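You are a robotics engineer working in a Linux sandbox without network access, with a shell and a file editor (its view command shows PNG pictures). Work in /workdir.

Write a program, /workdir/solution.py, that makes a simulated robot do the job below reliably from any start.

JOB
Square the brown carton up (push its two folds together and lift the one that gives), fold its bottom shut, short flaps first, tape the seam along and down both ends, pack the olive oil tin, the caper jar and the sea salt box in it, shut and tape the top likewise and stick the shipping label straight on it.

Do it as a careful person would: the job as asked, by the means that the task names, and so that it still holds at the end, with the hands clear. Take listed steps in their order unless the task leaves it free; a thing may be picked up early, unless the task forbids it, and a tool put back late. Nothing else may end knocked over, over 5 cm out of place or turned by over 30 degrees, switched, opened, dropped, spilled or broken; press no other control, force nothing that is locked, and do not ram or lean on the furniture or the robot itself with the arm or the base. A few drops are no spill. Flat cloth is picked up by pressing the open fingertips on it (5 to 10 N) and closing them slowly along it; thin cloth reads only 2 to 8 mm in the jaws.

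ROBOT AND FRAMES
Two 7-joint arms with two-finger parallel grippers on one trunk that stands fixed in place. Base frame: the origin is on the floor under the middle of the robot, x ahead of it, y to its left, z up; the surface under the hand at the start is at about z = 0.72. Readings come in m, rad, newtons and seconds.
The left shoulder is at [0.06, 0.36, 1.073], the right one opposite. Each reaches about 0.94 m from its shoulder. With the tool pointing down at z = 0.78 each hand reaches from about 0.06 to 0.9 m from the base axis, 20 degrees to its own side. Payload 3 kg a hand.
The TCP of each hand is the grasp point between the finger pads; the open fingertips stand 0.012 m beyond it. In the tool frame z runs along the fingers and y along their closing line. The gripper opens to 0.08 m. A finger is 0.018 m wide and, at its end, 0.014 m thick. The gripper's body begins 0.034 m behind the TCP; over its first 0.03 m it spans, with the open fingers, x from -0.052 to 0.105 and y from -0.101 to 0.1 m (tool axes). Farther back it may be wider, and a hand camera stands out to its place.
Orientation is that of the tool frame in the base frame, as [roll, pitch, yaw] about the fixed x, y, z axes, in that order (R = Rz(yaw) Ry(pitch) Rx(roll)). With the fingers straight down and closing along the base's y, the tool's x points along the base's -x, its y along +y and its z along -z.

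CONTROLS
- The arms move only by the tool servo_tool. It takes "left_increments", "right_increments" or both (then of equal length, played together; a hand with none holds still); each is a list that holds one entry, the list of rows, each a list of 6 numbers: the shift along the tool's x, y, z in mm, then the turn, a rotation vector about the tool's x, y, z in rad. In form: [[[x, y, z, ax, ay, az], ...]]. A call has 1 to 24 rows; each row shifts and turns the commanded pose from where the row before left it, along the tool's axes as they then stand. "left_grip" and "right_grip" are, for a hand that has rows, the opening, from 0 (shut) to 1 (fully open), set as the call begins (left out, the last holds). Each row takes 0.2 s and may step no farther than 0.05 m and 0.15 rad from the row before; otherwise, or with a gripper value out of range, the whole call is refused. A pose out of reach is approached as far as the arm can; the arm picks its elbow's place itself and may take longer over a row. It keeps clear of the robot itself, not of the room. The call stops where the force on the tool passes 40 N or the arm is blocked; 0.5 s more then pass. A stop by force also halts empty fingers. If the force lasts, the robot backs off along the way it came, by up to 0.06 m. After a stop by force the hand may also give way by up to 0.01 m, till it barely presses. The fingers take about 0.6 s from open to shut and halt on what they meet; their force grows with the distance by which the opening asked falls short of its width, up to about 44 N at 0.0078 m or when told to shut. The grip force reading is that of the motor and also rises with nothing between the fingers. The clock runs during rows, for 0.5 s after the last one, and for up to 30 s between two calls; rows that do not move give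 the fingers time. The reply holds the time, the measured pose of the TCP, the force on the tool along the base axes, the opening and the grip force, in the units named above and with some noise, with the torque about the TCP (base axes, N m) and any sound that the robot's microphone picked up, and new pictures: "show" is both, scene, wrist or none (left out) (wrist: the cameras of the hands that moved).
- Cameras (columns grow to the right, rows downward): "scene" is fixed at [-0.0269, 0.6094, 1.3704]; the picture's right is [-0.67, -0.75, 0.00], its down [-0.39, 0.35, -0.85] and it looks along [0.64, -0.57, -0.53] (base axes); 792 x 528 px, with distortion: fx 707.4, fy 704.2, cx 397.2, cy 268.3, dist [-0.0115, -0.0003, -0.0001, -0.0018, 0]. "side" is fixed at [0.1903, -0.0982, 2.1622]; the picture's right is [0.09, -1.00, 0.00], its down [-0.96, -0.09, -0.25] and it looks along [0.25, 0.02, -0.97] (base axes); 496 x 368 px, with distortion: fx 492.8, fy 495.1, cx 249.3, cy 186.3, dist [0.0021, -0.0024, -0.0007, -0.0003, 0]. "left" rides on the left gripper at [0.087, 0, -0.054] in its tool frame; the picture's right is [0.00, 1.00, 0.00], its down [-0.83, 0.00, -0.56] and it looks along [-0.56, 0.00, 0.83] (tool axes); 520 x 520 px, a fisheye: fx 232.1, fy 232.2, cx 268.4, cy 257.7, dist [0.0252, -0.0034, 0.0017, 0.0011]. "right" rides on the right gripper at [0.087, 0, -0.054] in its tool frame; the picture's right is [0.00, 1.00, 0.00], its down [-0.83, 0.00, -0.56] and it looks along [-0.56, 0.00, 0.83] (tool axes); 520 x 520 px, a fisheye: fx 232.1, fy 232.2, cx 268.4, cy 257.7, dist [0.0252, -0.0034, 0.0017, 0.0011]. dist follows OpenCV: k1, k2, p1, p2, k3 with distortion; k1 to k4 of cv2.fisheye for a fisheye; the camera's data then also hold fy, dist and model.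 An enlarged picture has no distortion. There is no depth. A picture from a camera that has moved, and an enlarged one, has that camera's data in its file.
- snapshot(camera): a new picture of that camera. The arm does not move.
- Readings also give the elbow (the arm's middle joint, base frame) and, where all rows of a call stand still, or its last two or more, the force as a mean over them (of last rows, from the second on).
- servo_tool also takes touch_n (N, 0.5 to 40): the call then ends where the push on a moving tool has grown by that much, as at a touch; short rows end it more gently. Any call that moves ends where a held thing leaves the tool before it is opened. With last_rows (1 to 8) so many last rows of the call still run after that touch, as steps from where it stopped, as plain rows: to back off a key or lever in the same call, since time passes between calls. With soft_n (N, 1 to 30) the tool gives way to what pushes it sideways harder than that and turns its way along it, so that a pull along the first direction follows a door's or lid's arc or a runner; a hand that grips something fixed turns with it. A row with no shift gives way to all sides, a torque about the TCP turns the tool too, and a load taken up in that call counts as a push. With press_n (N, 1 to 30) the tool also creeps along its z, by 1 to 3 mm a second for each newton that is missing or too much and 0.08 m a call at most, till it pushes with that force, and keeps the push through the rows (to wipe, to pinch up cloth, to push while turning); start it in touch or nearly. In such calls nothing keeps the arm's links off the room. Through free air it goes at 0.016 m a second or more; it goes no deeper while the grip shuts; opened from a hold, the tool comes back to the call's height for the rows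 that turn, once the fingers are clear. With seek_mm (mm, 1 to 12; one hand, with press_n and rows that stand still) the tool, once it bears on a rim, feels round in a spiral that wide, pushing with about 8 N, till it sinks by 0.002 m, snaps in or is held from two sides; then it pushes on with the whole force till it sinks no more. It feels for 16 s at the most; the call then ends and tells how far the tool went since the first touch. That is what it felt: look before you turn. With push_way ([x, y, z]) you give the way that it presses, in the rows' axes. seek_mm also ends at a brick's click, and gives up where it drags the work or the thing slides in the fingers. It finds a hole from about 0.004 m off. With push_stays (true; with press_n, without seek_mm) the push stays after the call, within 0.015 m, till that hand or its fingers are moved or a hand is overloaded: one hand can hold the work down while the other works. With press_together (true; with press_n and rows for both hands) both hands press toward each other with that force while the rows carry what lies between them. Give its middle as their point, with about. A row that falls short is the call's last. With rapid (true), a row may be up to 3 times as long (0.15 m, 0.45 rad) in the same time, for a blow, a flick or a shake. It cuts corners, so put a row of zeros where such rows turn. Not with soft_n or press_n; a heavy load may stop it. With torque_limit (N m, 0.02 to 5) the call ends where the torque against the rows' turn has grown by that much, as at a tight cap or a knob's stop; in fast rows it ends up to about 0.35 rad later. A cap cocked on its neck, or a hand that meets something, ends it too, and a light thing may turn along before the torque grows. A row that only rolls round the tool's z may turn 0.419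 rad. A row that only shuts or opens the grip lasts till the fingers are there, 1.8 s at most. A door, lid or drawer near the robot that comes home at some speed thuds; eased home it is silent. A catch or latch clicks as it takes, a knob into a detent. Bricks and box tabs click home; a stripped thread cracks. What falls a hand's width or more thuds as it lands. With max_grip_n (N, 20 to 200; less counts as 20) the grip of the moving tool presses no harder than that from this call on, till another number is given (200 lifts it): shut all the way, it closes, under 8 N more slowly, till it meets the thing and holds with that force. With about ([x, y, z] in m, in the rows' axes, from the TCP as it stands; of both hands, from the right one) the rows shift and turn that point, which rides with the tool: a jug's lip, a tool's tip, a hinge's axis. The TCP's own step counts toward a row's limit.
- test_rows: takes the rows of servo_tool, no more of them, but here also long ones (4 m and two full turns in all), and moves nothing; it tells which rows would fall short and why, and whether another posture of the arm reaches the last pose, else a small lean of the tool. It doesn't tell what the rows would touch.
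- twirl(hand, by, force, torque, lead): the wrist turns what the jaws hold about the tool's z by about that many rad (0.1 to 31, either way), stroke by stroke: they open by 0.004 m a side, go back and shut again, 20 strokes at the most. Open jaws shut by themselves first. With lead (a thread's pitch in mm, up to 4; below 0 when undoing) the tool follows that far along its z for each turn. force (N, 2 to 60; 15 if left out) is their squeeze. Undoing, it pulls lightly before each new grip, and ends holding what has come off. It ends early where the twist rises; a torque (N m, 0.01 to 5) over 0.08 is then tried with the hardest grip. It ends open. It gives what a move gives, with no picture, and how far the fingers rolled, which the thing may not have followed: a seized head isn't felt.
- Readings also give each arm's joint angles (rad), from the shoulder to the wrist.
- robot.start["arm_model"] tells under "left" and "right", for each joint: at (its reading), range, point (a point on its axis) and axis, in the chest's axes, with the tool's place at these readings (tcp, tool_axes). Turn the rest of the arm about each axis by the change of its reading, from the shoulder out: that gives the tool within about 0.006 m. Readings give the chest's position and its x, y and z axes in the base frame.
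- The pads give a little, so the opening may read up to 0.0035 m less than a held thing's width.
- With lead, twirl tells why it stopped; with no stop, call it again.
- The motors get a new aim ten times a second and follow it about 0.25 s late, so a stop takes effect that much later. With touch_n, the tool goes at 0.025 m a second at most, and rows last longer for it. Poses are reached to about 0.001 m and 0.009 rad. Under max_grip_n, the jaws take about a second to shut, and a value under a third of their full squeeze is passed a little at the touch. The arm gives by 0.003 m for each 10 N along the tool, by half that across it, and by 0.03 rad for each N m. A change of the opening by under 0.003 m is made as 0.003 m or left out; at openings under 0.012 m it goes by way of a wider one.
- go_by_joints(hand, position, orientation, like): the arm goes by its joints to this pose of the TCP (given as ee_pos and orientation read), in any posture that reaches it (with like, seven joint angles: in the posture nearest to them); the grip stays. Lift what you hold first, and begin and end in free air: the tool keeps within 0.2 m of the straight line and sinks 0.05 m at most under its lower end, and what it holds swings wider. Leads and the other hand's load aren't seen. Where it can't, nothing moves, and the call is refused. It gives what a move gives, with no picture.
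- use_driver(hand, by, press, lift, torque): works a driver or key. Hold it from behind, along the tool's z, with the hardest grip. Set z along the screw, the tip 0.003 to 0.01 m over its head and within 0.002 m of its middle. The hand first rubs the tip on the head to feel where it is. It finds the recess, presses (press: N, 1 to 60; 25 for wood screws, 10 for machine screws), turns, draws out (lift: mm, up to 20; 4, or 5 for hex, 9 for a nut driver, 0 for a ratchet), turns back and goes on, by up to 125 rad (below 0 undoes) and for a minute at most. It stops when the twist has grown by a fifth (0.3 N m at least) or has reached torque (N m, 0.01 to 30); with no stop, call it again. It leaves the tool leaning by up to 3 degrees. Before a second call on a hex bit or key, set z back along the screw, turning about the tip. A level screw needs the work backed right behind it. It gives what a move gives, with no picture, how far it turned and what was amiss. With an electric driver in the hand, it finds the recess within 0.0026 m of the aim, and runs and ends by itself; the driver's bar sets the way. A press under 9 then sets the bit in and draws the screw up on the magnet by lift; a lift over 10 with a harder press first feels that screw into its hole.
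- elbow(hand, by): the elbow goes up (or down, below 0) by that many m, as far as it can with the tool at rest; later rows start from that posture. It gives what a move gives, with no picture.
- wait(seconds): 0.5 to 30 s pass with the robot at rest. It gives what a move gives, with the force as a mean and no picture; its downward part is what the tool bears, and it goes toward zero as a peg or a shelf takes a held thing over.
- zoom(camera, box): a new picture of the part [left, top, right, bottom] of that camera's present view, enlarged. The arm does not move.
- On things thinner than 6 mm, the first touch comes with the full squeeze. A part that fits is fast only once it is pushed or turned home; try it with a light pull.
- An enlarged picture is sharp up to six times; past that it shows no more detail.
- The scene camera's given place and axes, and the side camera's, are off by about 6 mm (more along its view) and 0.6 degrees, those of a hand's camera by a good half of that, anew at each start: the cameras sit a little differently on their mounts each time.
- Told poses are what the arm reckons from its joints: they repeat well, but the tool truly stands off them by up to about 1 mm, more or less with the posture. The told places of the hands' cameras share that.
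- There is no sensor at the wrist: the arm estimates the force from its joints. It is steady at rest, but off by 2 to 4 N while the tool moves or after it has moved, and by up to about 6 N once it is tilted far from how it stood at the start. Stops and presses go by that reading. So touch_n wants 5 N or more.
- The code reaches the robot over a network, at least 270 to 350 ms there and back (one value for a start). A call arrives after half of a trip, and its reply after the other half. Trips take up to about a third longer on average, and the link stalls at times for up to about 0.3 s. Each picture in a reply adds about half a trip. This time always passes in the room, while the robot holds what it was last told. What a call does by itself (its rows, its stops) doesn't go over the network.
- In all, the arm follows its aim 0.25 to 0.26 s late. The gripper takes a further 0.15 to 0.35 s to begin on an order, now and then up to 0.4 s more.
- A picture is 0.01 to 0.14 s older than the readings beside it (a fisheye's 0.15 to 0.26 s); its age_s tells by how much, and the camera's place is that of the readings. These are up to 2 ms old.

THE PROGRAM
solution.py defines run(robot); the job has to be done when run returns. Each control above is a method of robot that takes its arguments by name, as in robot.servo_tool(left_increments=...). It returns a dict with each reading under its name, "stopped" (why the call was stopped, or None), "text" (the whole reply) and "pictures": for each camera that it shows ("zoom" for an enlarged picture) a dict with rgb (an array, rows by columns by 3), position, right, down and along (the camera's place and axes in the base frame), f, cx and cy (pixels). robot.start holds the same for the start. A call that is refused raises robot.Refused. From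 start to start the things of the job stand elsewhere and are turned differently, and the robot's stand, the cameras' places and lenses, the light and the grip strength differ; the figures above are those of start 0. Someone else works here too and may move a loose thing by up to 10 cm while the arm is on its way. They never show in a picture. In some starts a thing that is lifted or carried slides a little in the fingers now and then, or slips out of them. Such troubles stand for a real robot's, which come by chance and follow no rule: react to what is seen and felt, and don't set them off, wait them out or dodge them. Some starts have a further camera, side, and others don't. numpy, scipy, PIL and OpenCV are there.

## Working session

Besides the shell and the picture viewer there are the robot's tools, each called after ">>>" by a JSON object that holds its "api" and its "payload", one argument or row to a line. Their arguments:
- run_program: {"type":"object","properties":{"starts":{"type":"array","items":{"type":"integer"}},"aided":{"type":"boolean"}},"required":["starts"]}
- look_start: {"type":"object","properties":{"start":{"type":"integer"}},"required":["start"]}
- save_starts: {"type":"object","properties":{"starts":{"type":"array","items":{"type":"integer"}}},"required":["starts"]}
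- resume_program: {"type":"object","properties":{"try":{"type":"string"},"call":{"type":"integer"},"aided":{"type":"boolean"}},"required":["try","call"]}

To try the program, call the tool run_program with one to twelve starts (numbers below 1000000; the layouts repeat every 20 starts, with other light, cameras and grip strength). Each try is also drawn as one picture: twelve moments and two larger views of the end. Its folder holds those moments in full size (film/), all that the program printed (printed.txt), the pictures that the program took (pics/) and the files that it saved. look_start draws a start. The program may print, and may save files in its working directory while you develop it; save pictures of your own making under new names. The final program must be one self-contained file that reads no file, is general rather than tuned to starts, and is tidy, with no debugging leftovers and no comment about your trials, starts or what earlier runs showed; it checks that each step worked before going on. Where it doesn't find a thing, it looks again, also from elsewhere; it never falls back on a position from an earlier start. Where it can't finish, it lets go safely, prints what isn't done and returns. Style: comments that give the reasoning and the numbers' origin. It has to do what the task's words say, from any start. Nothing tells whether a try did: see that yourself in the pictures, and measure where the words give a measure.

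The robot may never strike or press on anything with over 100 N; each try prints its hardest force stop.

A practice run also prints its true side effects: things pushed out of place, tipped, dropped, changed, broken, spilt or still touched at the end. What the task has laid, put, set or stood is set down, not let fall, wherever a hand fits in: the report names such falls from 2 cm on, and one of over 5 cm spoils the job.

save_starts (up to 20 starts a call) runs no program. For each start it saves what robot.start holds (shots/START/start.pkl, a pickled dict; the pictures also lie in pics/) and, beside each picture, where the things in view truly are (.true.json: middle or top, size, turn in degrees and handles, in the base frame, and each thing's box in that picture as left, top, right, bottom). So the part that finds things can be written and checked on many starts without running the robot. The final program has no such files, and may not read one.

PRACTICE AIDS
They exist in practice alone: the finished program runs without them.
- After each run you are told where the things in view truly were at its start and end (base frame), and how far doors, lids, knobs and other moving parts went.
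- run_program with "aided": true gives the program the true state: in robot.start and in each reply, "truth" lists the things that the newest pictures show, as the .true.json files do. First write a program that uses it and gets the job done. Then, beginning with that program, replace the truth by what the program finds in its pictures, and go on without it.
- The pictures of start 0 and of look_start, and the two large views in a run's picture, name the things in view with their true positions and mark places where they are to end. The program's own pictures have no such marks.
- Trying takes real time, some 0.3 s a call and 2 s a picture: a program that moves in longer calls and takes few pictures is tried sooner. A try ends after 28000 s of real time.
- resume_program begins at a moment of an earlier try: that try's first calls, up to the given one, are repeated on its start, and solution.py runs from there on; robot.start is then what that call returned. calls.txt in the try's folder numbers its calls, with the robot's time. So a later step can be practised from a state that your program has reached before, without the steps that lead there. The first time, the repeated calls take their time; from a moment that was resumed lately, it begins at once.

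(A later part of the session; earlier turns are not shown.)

```bash
cd /workdir; cat dev/src/e_room.py; cat dev/src/z_debug.py
```

```text
# ---------------------------------------------------------------- room to work

def dots(blocks, spacing=0.015):
    """Points all over the surfaces of these blocks."""
    points = []
    for corner, *edges in blocks:
        ticks = [np.linspace(0, 1, int(np.linalg.norm(edge) / spacing) + 2) for edge in edges]
        grid = np.stack(np.meshgrid(*ticks), -1).reshape(-1, 3)
        points.append(corner + grid[(grid % 1 == 0).any(1)] @ edges)
    return np.vstack(points)


# In tool axes, from the robot's description and its pictures: the body, the
# plug opposite the camera, the camera, and the wrist behind them.
HAND = dots(np.vstack([cuboid((0, 0, -0.044), (0.05, 0.202, 0.02)), cuboid((0, 0, -0.08), (0.064, 0.202, 0.045)),
                       cuboid((-0.04, 0, -0.075), (0.024, 0.04, 0.05)), cuboid((0.0875, 0, -0.054), (0.035, 0.036, 0.036))]))
WRIST = dots(cuboid((0, 0, -0.19), (0.1, 0.1, 0.17)), 0.03)
FINGER = dots(np.vstack([cuboid((0, 0.007, 0), (0.018, 0.014, 0.024)), cuboid((0, 0.013, -0.025), (0.021, 0.026, 0.018))]))
GUN_BODY = np.vstack([cuboid((0, 0, 0), (0.13, 0.022, 0.032)), disc(GUN_ROLL, 0.055, 0.058),
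                      cuboid((0.2, -0.015, 0), (0.09, 0.04, 0.058), rot(Z, -30))])


def hand_dots(poses, opening=OPEN):
    finger = FINGER + Y * opening / 2
    local = np.vstack([HAND, WRIST, finger, finger * (1, -1, 1)])
    return np.vstack([position + local @ turn.T for position, turn in poses])


def thinned(*clouds):
    """One point for each cube of 8 mm, and only those lower than the leaflet's top, the highest thing there."""
    points = np.vstack(clouds)
    points = points[points[:, 2] < TABLE + 0.28]
    return points[np.unique(np.round(points / 0.008), axis=0, return_index=True)[1]]


def prism(place, x, y, top, corners=4):
    """An upright solid as the rows (normal, offset) of its faces; x and y are half its sides."""
    faces = [(*Z, top)]
    for k in range(corners):
        normal = rot(Z, place.yaw + 360 * k / corners) @ X
        faces.append((*normal, normal @ place.origin + (y if k % 2 else x)))
    return np.array(faces)


def good_solid(name, place):
    length, width, height = GOODS[name]
    if name == TIN:                             # its spout stands out by 12 mm at +x
        return prism(place.shifted(0.006, 0), length / 2 + 0.006, width / 2, TABLE + height)
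    return prism(place, length / 2, width / 2, TABLE + height, 8 if name == JAR else 4)


def gap(points, solid):
    return float((points @ solid[:, :3].T - solid[:, 3]).max(1).min()) if len(points) else 1.0


def nearness(room):
    """Coming within 20 mm of a thing costs more the nearer it is, and 4 mm is too near."""
    return (max(0.02 - room, 0) / 0.008) ** 2 + 100 * (room < 0.004)


CARRY = TABLE + 0.26                        # the TCP's height when it carries a good over the upright flaps

# What it costs to set a good aside: the larger, the harder it is to find room for it.
PRICES = {JAR: 3, SALT: 5, TIN: 7}

# What to do, the goods that are in its way, the points that it passes through, and its cost.
Plan = collections.namedtuple('Plan', 'choice blocking points cost')


class Room:
    """Where the things on the table stand, and how near a set of points comes to them."""

    def __init__(self, front, left, right):
        self.front, self.left, self.right = front, left, right
        self.goods, self.gun, self.label, self.leaflet = {}, None, None, None
        self.stuck = set()                      # goods for which there is no other place

    def on_table(self, x, y, margin=0.0):
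        return self.front + margin < x < self.front + 0.7 - margin and self.right + margin < y < self.left - margin

    def solids(self):
        slope = vec(-0.8, 0, 0.6)               # the leaflet leans back by 37 degrees
        foot, left, right = self.leaflet or (self.front + 0.4, self.left - 0.25, self.right)
        return {
            'leaflet': np.array([(*slope, slope @ vec(foot, 0, TABLE)), (*Y, left), (*-Y, -right), (*Z, TABLE + 0.265)]),
            # The feeder, with the label that juts out of it.
            'feeder': prism(self.label.shifted(0.0275, 0), 0.0595, 0.06, LABEL_Z),
            'label': np.vstack([prism(self.label, LABEL_L / 2, LABEL_W / 2, LABEL_Z), (*-Z, 0.003 - LABEL_Z)]),
            'roll': prism(self.gun.shifted(*GUN_ROLL[:2]), 0.055, 0.055, TABLE + 0.058, 8),
            'handle': prism(self.gun, 0.065, 0.012, TABLE + 0.046),
            'nose': prism(self.gun.shifted(0.2, -0.015, -30), 0.045, 0.02, TABLE + 0.058),
            # On the next table low lids lie from 0.055 m beyond the edge on, and tall pots from 0.125 m.
            'lids': np.array([(*-Y, -self.left - 0.055), (*Z, TABLE + 0.026)]),
            'pots': np.array([(*-Y, -self.left - 0.125), (*Z, TABLE + 0.1)]),
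            **{name: good_solid(name, place) for name, place in self.goods.items()}}

    @staticmethod
    def gaps(points, solids):
        low = points[points[:, 2] < TABLE + 0.13]
        return {name: gap(points if name == 'leaflet' else low, solid) for name, solid in solids.items()}

    def choose(self, options, skip=(), extra=None, dearer=1.0, later=None):
        """The best of (cost, choice, points) options, where points is a function; returns a Plan.

        Goods may be in the way at a price, since they can be set aside. later
        tells what a choice will cost in later steps.
        """
        solids = {name: solid for name, solid in {**self.solids(), **(extra or {})}.items() if name not in skip}
        prices = {name: price * dearer for name, price in PRICES.items() if name not in self.stuck}
        best = Plan(None, [], None, 50.0)
        for cost, choice, points in sorted(options, key=lambda option: option[0]):
            if cost >= best.cost:
                break
            points, blocking = points(), []
            for name, room in self.gaps(points, solids).items():
                price = prices.get(name, math.inf) + max(0.004 - room, 0) / 0.01
                if price < nearness(room):
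                    blocking.append(name)
                cost += min(price, nearness(room))
            if cost < best.cost and later:
                cost += later(choice)
            if cost < best.cost:
                best = Plan(choice, blocking, points, cost)
        return best


def around(place, reach, step=0.01):
    ticks = np.arange(-reach, reach + 1e-6, step)
    return [(place.origin[0] + x, place.origin[1] + y) for x in ticks for y in ticks]


def between(a, b, count):
    return [Place(*(a.numbers + (b.numbers - a.numbers) * k), a.origin[2]) for k in np.linspace(0, 1, count)]


def sweep(cloud, *places):
    return lambda: np.vstack([place.level(0).spread(cloud) for place in places])


def carton_dots(rim, lower, skew=0, long=0):
    return dots(standing_carton(rim, lower)(vec(0, 0, 0, skew, 0, long, 0, long)), 0.02)


def taping_way(box):
    """The gun's frames where it reaches farthest out."""
    r = ROLLER_R
    return [gun_at(box, *spot) for spot in ((END + r + 0.012, -0.04, -25), (END + 0.03, 0.02, -25), (END, r, -25),
                                            (-END - r, -0.052, 72), (-END - 0.03, -0.052, 40))]


class Clouds:
    """All that the carton, the hands and the gun pass through in each step, about a place at the origin."""

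    def __init__(self):
        here = Place(0, 0, 0)
        upended, upright = here.level(RIM_UPENDED), here.level(RIM_UPRIGHT)
        self.flat = thinned(dots(lying_carton(vec(0, 0, 0, 2)), 0.02))
        self.squaring = thinned(
            self.flat, dots(lying_carton(vec(0, -SQUARE_DRIFT, 0, 60)), 0.02),
            hand_dots([pose for rise, slack in ((2, 0.021), (14, 0), (25, 0), (40, 0), (56, 0), (60, 0.02))
                       for pose in squaring(here, rise, slack)], 0.05),
            hand_dots([level_pinch(here, vec(x, -SQUARE_DRIFT - 0.07, TABLE + 0.125), 0) for x in (-0.1, -0.15)], 0.04))
        self.upended = thinned(carton_dots(RIM_UPENDED, 0))
        self.skewed = thinned(self.upended, carton_dots(RIM_UPENDED, 0, skew=32),
                              hand_dots([short_push(upended, s, bend) for s in (1, -1) for bend in (0, 150)]))
        gun = dots(GUN_BODY, 0.02)
        taping = [np.vstack([origin + gun @ axes.T for origin, axes in taping_way(box)]
                            + [hand_dots([hold_side(box, -0.008), long_press(box, 1, 90), long_press(box, -1, 90)])])
                  for box in (upended, upright)]
        self.bottom = thinned(self.upended, taping[0])
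        self.holding = {box.origin[2]: np.vstack([dots(standing_carton(box.origin[2], 90)(vec(0, 0, 0, 0, 90, 90, 90, 90)), 0.02),
                                                  hand_dots([hold_long(box, 0)])]) for box in (upended, upright)}
        self.top = thinned(taping[1], *(carton_dots(RIM_UPRIGHT, 90, long=bend) for bend in (-90, -115, -140)),
                           hand_dots([splaying(upright, s, -140) for s in (1, -1)], 0.06))
        clamps = [clamping(upended, s, room) for s in (1, -1) for room in (0, 0.03)]
        middle = upended.level(RIM_UPENDED - HEIGHT / 2)
        self.clamping = thinned(self.upended, hand_dots(clamps, 0.05))
        self.on_end = thinned(dots(carton_on_end(np.zeros(7)), 0.02), hand_dots(
            [carried(pose, middle.origin, quarter_turn(middle, here.level(TABLE + END)))[-1] for pose in clamps], 0.05))
        self.nudging = thinned(dots(cuboid((0, 0, TABLE + 0.053), (2 * END, 0.148, 0.106)), 0.02),
                               hand_dots([nudging(upright, s, room) for s in (1, -1) for room in (0, 0.02)]))


def taping_places(room, clouds, rim):
    """(cost, place) where the right arm can roll the gun over the carton and down both ends.

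    By the arm's model that takes 0.42 to 0.48 m from its shoulder: nearer, the
    gun's handle meets the arm, farther, the arm is stretched. The seam has to
    point somewhat left of the line from the shoulder, the more so the nearer.
    The hand that fetches the gun has to get past the carton and the hand that holds it shut.
    """
    fetching = prism(room.gun.shifted(0.005, 0), 0.085, 0.112, CLEAR + 1)
    for distance, bearing in itertools.product(np.arange(0.42, 0.481, 0.01), np.arange(4, 42, 1.5)):
        x, y, _ = SHOULDER[RIGHT] + rot(Z, bearing) @ X * distance
        place = Place(x, y, 24 + 0.7 * bearing - 130 * (distance - 0.44))
        overhang = room.front + 0.1 - x         # the roller presses 0.085 m before the middle
        cost = ((distance - 0.445) / 0.025) ** 2 + ((bearing - 21) / 14) ** 2 + (max(overhang + 0.02, 0) / 0.02) ** 2
        if overhang < 0.015:
            yield cost + nearness(gap(sweep(clouds.holding[rim], place)(), fetching)), place


def pinching_room(flat, swing):
    """How far the left arm is from its limits when it comes to pinch the risen carton's flap.

    By test_rows its wrist meets the trunk before x = 0.09 and the right arm's base beyond
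    y = -0.21, and flips where the hand points less than 30 degrees off the arm's line.
    """
    x, y, _ = backed(level_pinch(flat, flat.at(-0.145, -SQUARE_DRIFT - 0.06), swing), 0.207)[0]
    line = math.degrees(math.atan2(y - SHOULDER[LEFT][1], x - SHOULDER[LEFT][0]))
    return min(x - 0.09, y + 0.21, (flat.yaw + swing - line - 30) * 0.004, 0.06 - y)


def plan_squaring(room, clouds, flat):
    """Where to slide the flat carton so that both hands fit at its folds, and the left one can then turn it."""
    def passing(place):
        # At the start it may lie nearer to a thing than is otherwise allowed.
        return np.vstack([sweep(clouds.squaring, place)(), sweep(clouds.flat * (0.97, 0.97, 1), *between(flat, place, 4)[1:])()])

    options, fold = [], -HALF_L - 2 * HALF_W
    for (x, y), turn in itertools.product(around(flat, 0.15, 0.015), (0, -10, 10, -20, 20, -30, 30, -45, 45)):
        place = Place(x, y, flat.yaw + turn)
        if abs(place.yaw) < 36 and all(room.on_table(*place.at(-HEIGHT / 2, side)[:2]) for side in (HALF_L, fold)):
            spare = min(max(pinching_room(place, swing) for swing in SWINGS), elbow_room(RIGHT, place.at(0, fold)))
            way = place.apart(flat) + abs(turn) * 0.004
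            cost = (way > 0.001) * 0.6 + way / 0.08 + (max(0.04 - spare, 0) / 0.025) ** 2 + (place.yaw / 30) ** 2
            if spare > 0.003:
                options.append((cost, place, lambda place=place: passing(place)))
    return room.choose(options)


def plan_sliding(room, flat, goal):
    """Where on the flat carton, and turned how, the two hands clear the things beside it."""
    places, swings = between(flat, goal, 4), (0, 45, -45, 90, -90)
    options = []
    for stance in itertools.product((0, 0.05), (0, 0.025, -0.025), swings, swings):
        spare = min(elbow_room(RIGHT, sliding(place, -1, stance)[0]) for place in places)
        options.append((np.abs(stance) @ (10, 20, 0.005, 0.005) + (max(0.02 - spare, 0) / 0.012) ** 2, stance,
                        lambda stance=stance: hand_dots([sliding(place, s, stance) for place in places for s in (1, -1)])))
    return room.choose(options)


def plan_bottom(room, clouds):
    """Where to tape the bottom; from there the carton is also turned on the spot to yaw 0."""
    def turning(place):
        return np.vstack([sweep(clouds.bottom, place)(),
                          sweep(clouds.upended, *between(place, Place(*place.origin[:2], 0), 4)[1:])()])
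    return room.choose([(cost, place, lambda place=place: turning(place))
                        for cost, place in taping_places(room, clouds, RIM_UPENDED)])


def plan_short_flaps(room, clouds, station):
    """Near the station, with the seam across the robot so that each hand has one end."""
    def shifting(place):
        return np.vstack([sweep(clouds.skewed, place)(), sweep(clouds.upended, *between(place, station, 5)[1:-1])()])
    places = [Place(x, y, yaw) for x, y in around(station, 0.08, 0.02) for yaw in (70, 80, 90) if x > room.front + 0.1]
    return room.choose([((place.apart(station) / 0.06) ** 2 + abs(place.yaw - 80) / 30, place,
                         lambda place=place: shifting(place)) for place in places])


def plan_clamping(room, clouds, station):
    """The smooth fingers can turn the carton and push it across its seam, but not along it."""
    places = [Place(*station.origin[:2], yaw).shifted(0, aside)
              for yaw in (0, -10, 10) for aside in np.arange(-0.1, 0.121, 0.01)]
    return room.choose([(place.apart(station) / 0.08 + abs(place.yaw) / 15, place, sweep(clouds.clamping, place))
                        for place in places])


def plan_on_end(room, clouds, near):
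    places = [Place(x, y, yaw) for x, y in around(near, 0.12, 0.015) for yaw in (-10, 0) if x > max(room.front + 0.06, 0.42)]
    return room.choose([((place.apart(near) / 0.1) ** 2 + (max(0.5 - place.origin[0], 0) / 0.08) ** 2 + abs(place.yaw + 10) / 40,
                         place, sweep(clouds.on_end, place)) for place in places])


def plan_top(room, clouds):
    """Where to pack the carton and tape its top; its splayed flaps should leave room to take the goods."""
    return room.choose([(cost, place, sweep(clouds.top, place)) for cost, place in taping_places(room, clouds, RIM_UPRIGHT)
                        if stretch(LEFT, top_grip(place, CARRY, 0)) < 0.703],
                       later=lambda box: sum(min(PRICES[name], crowding(room, name, place, box))
                                             for name, place in room.goods.items()))


def plan_labelling(room, clouds, box):
    """Where to push the shut carton so that the hand gets past it to the label."""
    fetching = hand_dots(sum(label_way(room.label), []), 0.04)
    options = []
    for yaw, aside in itertools.product(box.yaw + vec(0, -15, 15, -30, -45), np.arange(-0.2, 0.201, 0.01)):
        place = Place(*box.origin[:2], yaw, RIM_UPRIGHT).shifted(0, aside)
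        room_left = gap(fetching, prism(place, END, HALF_W + BOARD, RIM_UPRIGHT + BOARD))
        if room_left > 0.012 and room.on_table(*place.origin[:2], 0.08):
            way = abs(aside) + abs(yaw - box.yaw) * 0.003
            if way < 0.001:
                return Plan(box, [], None, 0)
            turned = Place(*box.origin[:2], yaw)
            options.append((way / 0.08 + max(0.03 - room_left, 0) / 0.01, place,
                            sweep(clouds.nudging, *between(box, turned, 3), *between(turned, place, 4)[1:])))
    return room.choose(options)


# How each good is taken and laid in. The hand's body is wider than the carton, so
# the fingertips stop 0.06 m over its floor. The tin is therefore held at one end,
# picked with a lean and laid in without, so that its far end touches down first.
# The jar stands at the near end, where the hand has to lean away from the short
# flap, and the salt box lies on the tin.
Packing = collections.namedtuple('Packing', 'behind depth pick_lean put_lean x z force')
PACKING = {TIN: Packing(0.048, 0.015, -14, 0, -0.008, TABLE + 0.062, 30),
           JAR: Packing(0, 0.015, 16, 16, -0.069, TABLE + 0.069, 25),
           SALT: Packing(0.012, 0.017, 0, 0, -0.002, TABLE + 0.072, 20)}


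def good_grip(name, place, turn, lean, roll, packing):
    """The hand at a good, its camera turned so far from the good's x; at the middle unless it is for packing.

    A roll lifts one end of the hand's body over a neighbour; the good tips with the jaws as they shut.
    """
    behind = PACKING[name].behind if packing else 0
    return top_grip(place.shifted(0, 0, turn).shifted(-behind, 0), TABLE + GOODS[name][2] - PACKING[name].depth, lean, roll)


def reaching(pose):
    """The cost and the points of the left hand's coming down to this pose."""
    if not (within_reach(LEFT, pose) and within_reach(LEFT, raised(pose, 0.1))):
        return None
    return abs(yaw_of(LEFT, pose[1]) + 110) / 150, lambda: hand_dots([pose, raised(pose, 0.03), raised(pose, 0.06)], 0.074)


def grips(name, place, packing):
    """Options for taking a good; their choice is (turn, lean, roll)."""
    for grip in itertools.product(range(0, 360, 15 if name == JAR else 180),
                                  [PACKING[name].pick_lean] if packing else (0, 15, -15, 28, -28),
                                  (0, 8, -8, 15, -15) if name == SALT else (0,)):
        way = reaching(good_grip(name, place, *grip, packing))
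        if way:
            yield way[0] + abs(grip[1]) / 30 + abs(grip[2]) / 8, grip, way[1]


def plan_pick(room, name, carton, packing):
    """How to take a good; carton is the solid to keep off."""
    return room.choose(grips(name, room.goods[name], packing), skip=(name,), extra={'carton': carton},
                       dearer=2 if packing else math.inf)


def open_carton(box):
    """With its long flaps splayed."""
    return prism(box, END, HALF_W + BOARD + FLAP, RIM_UPRIGHT + 0.025)


def crowding(room, name, place, box):
    """What it costs to pack a good from that place into the carton there, the other goods left out."""
    return room.choose(grips(name, place, True), skip=GOODS, extra={'carton': open_carton(box)}).cost


def plan_parking(room, name, grip, carton, needed, wanted, box):
    """Where to set a good down: off the needed points, if possible off the wanted ones, and handy for packing at box."""
    start = room.goods[name]
    body = dots(cuboid((0, 0, TABLE + 0.03), (*vec(*GOODS[name][:2]) + 0.02, 0.06)))
    needed, wanted = (points[points[:, 2] < TABLE + 0.09] for points in (needed, wanted))
    options = []
    for x, y, turn in itertools.product(np.arange(room.front + 0.03, 0.8, 0.015), np.arange(room.left - 0.03, -0.2, -0.015),
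                                        range(-90, 91, 45 if name == JAR else 22)):
        place = Place(x, y, start.yaw + turn)
        solid, put = good_solid(name, place), reaching(good_grip(name, place, *grip[:2], 0, False))
        cost = put and place.apart(start) / 0.25 + put[0] + nearness(gap(needed, solid) - 0.004)
        if put and cost < 50:
            options.append((cost + min(nearness(gap(wanted, solid)), 3), place,
                            lambda place=place, put=put: np.vstack([put[1](), sweep(body, place)()])))
    return room.choose(options, skip=(name,), extra={'carton': carton}, dearer=math.inf,
                       later=lambda place: crowding(room, name, place, box))

# ================================================================ DEV ONLY
import sys, json, pickle, base64, traceback, time, zlib
np.set_printoptions(precision=1, suppress=True, linewidth=200)
class D: log=None; n=0; truth={}; first={}; pics=0; last=[]; t0=0
def print(*a):
    if D.log is None: D.log=open('log.txt','w')
    D.log.write(' '.join(str(x) for x in a)+'\n'); D.log.flush()
def fm(v,k=0): return '('+','.join(f'{x:.{k}f}' for x in v)+')'
def fp(p): return 'None' if p is None else ('(%.0f,%.0f,%.1f)'%(p.origin[0]*1000,p.origin[1]*1000,p.yaw) if isinstance(p,Place) else str(p))
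def enc(o):
    if isinstance(o,(Place,Eye,Room)): return {'__c':type(o).__name__,**{k:enc(v) for k,v in vars(o).items()}}
    if isinstance(o,dict): return {k:enc(v) for k,v in o.items()}
    if type(o) in (list,tuple): return type(o)(enc(v) for v in o)
    if isinstance(o,np.ndarray) and o.size>3000: return o.astype(np.float16)
    return o
def dec(o):
    if isinstance(o,dict) and '__c' in o:
        x=object.__new__(globals()[o['__c']]); vars(x).update({k:dec(v) for k,v in o.items() if k!='__c'}); return x
    if isinstance(o,dict): return {k:dec(v) for k,v in o.items()}
    if type(o) in (list,tuple): return type(o)(dec(v) for v in o)
    if isinstance(o,np.ndarray) and o.dtype==np.float16: return o.astype(float)
    return o
_call=Arms.call
def call(self,control,**kw):
    D.n+=1
    try: r=_call(self,control,**kw)
    except Trouble as t: D.n-=1; print('  REFUSED',str(t)[:200]); raise
    for t in r.get('truth',[]) or []: D.truth[t['name']]=t
    ex=[l for l in r['text'].split('\n') if l and not l.startswith(('clock','left_','right_','chest','camera','picture')) and 'joints allow' not in l and 'every row' not in l]
    if control in('snapshot','zoom'): ex=[l for l in ex if l.startswith('heard')]
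    ex=[l for l in ex if set(l[6:].replace(',',' ').split())!={'rip'}]
    if ex: print(f'  #{D.n}',control[:5],' | '.join(ex)[:260])
    if 'left_ee_pos' in r:
        with open('q.txt','a') as f:
            f.write(f"{D.n} {r['clock']:.0f} {control[:5]} "+' '.join(f"{h[0].upper()}{fm(np.array(r[h+'_ee_pos'])*1000)} F{fm(r[h+'_contact_force'])} o{r[h+'_opening']*1000:.1f} q{fm(r[h+'_joint angles'],1)}" for h in HANDS)+'\n')
        for h in HANDS:
            if np.linalg.norm(r[h+'_contact_force'])>26: print(f'  #{D.n} FORCE',h,fm(r[h+'_contact_force']))
    return r
Arms.call=call
_view=Job.view
def view(self,hand):
    old=D.truth; D.truth={}
    v=_view(self,hand); name=f'v{D.n:03d}{hand[0]}'; v.name=name; v.truth=D.truth; D.truth={**old,**D.truth}
    cv2.imwrite(name+'.png',v.picture['rgb'][...,::-1])
    json.dump({**{k:np.asarray(x).tolist() for k,x in v.picture.items() if k!='rgb'},'hand':hand,'mount':v.eye.mount.tolist(),'cast':v.eye.cast.tolist(),'level':v.eye.table_level,'truth':v.truth},open(name+'.json','w'))
    for n,t in v.truth.items():
        if n in (*GOODS,'red tape gun','brown carton') and 'centre' in t:
            if n in D.first and math.dist(D.first[n],t['centre'])>0.006 and n!='brown carton': print(f'  #{D.n} moved {n} {fm(np.array(D.first[n])*1000)}->{fm(np.array(t["centre"])*1000)} yaw{t["yaw"]} tilt{t["tilt"]}')
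            D.first[n]=t['centre']
    return v
Job.view=view
def carton_error(blocks,yaw,T,lying):
    walls=blocks[::3]; mid=walls[:,0]+walls[:,1:].sum(1)/2; es=[]
    for n in ('brown carton','brown carton back wall','brown carton left wall','brown carton right wall'):
        if n in T:
            d=mid-T[n]['centre']; es.append(d[np.argmin(np.linalg.norm(d,axis=1))])
    s='e'+fm(np.mean(es,0)*1000,1)+'max%.1f'%(np.linalg.norm(es,axis=1).max()*1000) if es else ''
    if 'brown carton' in T: s+=' dyaw%.1f'%wrap(yaw-T['brown carton']['yaw'],period=90)
    return s+' '+' '.join(''.join(w[0] if w!='back' else 'k' for w in k.split()[2:])+f"={T[k]['now']:.0f}" for k in sorted(T) if 'now' in T[k] and 'carton' in k and abs(T[k]['now'])>2.5 and 'back wall' not in k and 'right wall' not in k)
_locate=Job.locate
def locate(self,posture,guess,views):
    numbers,agree=_locate(self,posture,guess,views); T={k:t for v in views for k,t in v.truth.items()}
    with open('fits.txt','a') as f: f.write(json.dumps([[k for k,p in POSTURES.items() if p is posture][0],list(guess),[v.name for v in views],list(numbers),agree])+'\n')
    print(f'  #{D.n} see {fp(Place(*numbers[:3]))} d{fm((numbers-guess)[:2]*1000)} {fm(numbers[3:])} a{agree:.2f}',carton_error(posture.model(numbers),numbers[2],T,False))
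    return numbers,agree
Job.locate=locate
def thing_error(p,n):
    t=D.truth.get(n)
    if not p or not t or 'centre' not in t: return ''
    off={'red tape gun':('handles',7,0),'shipping label':('centre',0,90)}.get(n,('centre',0,0)); c=t[off[0]]; c=c[0] if off[0]=='handles' else c
    e=Place(c[0],c[1],t['yaw']+off[2]).local(p.origin)*1000
    return 'e(%.1f,%.1f,%.1f)'%(e[0]-off[1]+5.5*(n==TIN),e[1],0 if n==JAR else wrap(p.yaw-t['yaw']-off[2],period=360 if n in(TIN,'red tape gun') else 180))
def logged(name,thing=None):
    f=globals()[name]
    def g(*a,**k):
        t=time.process_time(); r=f(*a,**k); t=time.process_time()-t
        if isinstance(r,Plan): print(f'  {name} {fp(r.choice)} {r.blocking or ""} {t:.1f}s')
        else: n=thing or a[0]; print(f'  {name} {n[-3:]} {fp(r)}',thing_error(r,n))
        return r
    g.__name__=name; globals()[name]=g
for _n in [n for n in globals() if n.startswith('plan_')]+['find_good']: logged(_n)
_refit=refit
def refit(model,place,tint,a,b):
    ag=fit(model,place.numbers,(0.005,0.005,4),[b],tint); r=_refit(model,place,tint,a,b); n='red tape gun' if tint=='red' else tint if isinstance(tint,str) else SALT; print('  refit',b.name,fp(r),thing_error(r,n),'a%.2f d%.1f'%(ag[1],Place(*ag[0]).apart(place)*1000)); return r
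logged('find_gun','red tape gun'); logged('find_label','shipping label')
_cover=tape_cover
def tape_cover(box,views):
    r=_cover(box,views); print('  tape',fm(r,3),views[0].name); return r
_bare=bare_share
_check=Job.check_carton
def check_carton(self,*hands):
    global fit
    f=fit
    def g(model,guess,spread,views,*a,**k):
        n,agree=f(model,guess,spread,views,*a,**k); print('  hover',views[0].name,fm((n-guess)[:2]*1000,1),'%.1f a%.2f b%.2f'%(n[2]-guess[2],agree,_bare(model(guess),views))); return n,agree
    fit=g
    try: _check(self,*hands)
    finally: fit=f
Job.check_carton=check_carton
_lot=Job.label_on_top
def label_on_top(self):
    l=_lot(self); t=D.truth.get('shipping label',{})
    print('  label',l and (fm(self.box.local(l.origin)[:2]*1000,1),round(wrap(l.yaw-self.box.yaw,period=180),1)),t and 'true '+fm(self.box.local(t['centre'])*1000,1)+' %.0f tilt %s'%(wrap(t['yaw']+90-self.box.yaw,period=180),t['tilt'])); return l
Job.label_on_top=label_on_top
def gun_state(job,tag):
    t=[t for t in job.arms.call('snapshot',camera='scene').get('truth',[]) or [] if t['name']=='red tape gun']
    if t and 'handles' in t[0]:
        p,R=job.arms.pose(RIGHT); A=R@GUN_GRASP[1].T; o=p-A@GUN_GRASP[0]; r=job.arms.reading
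        print('  gun',tag,'handle',fm(A.T@(t[0]['handles'][0]-o)*1000-(7,0,0),1),'centre',fm(A.T@(t[0]['centre']-o)*1000,1),'ff%.0f o%.1f'%(r['right_finger_force'],r['right_opening']*1000))
_roll=Job.roll_tape
def roll_tape(self):
    gun_state(self,'lifted')
    try: _roll(self)
    finally: gun_state(self,'after')
Job.roll_tape=roll_tape
_do=Job.let_go
def let_go(self):
    D.pics+=1; print(f'  TROUBLE{D.pics} #{D.n}',''.join(f'{f.name}:{f.lineno} ' for f in traceback.extract_tb(sys.exc_info()[2])[1:]))
    for c in ('scene',*HANDS):
        r=self.arms.call('snapshot',camera=c); cv2.imwrite(f'y{D.pics}_{c}.png',r['pictures'][c]['rgb'][...,::-1])
    _do(self)
Job.let_go=let_go
def run(robot):
    job=Job(robot); first=0
    if 'RESUME' in globals():
        S=pickle.loads(zlib.decompress(base64.b64decode(RESUME))); first=S['k']; D.n+=S['n']; vars(job).update(dec(S['job'])); job.arms.aim=S['aim']
    try:
        for k,(name,step) in enumerate(job.steps()):
            if k<first: continue
            if k>=globals().get('LAST',99): break
            pickle.dump(dict(k=k,n=D.n,aim=job.arms.aim,job=enc({a:v for a,v in vars(job).items() if a not in('arms','clouds')})),open(f'state{k}.pkl','wb'))
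            print(f"[{k}] {name} #{D.n} t{job.arms.reading['clock']:.0f}")
            job.do(name,step)
            if k==0:
                print('  cal',carton_error(job.carton_blocks(),job.box.yaw,D.truth,True),[fm(e.mount*1000,1) for e in job.eyes.values()],fp(job.box))
        print('DONE',f"t{job.arms.reading['clock']:.0f}")
    except Exception as e:
        print('FAILED',f'#{D.n}',repr(e)[:300]); print(''.join(f'{f.name}:{f.lineno} ' for f in traceback.extract_tb(e.__traceback__)))
        for c in ('scene',*HANDS): cv2.imwrite(f'z_{c}.png',robot.snapshot(camera=c)['pictures'][c]['rgb'][...,::-1])
```

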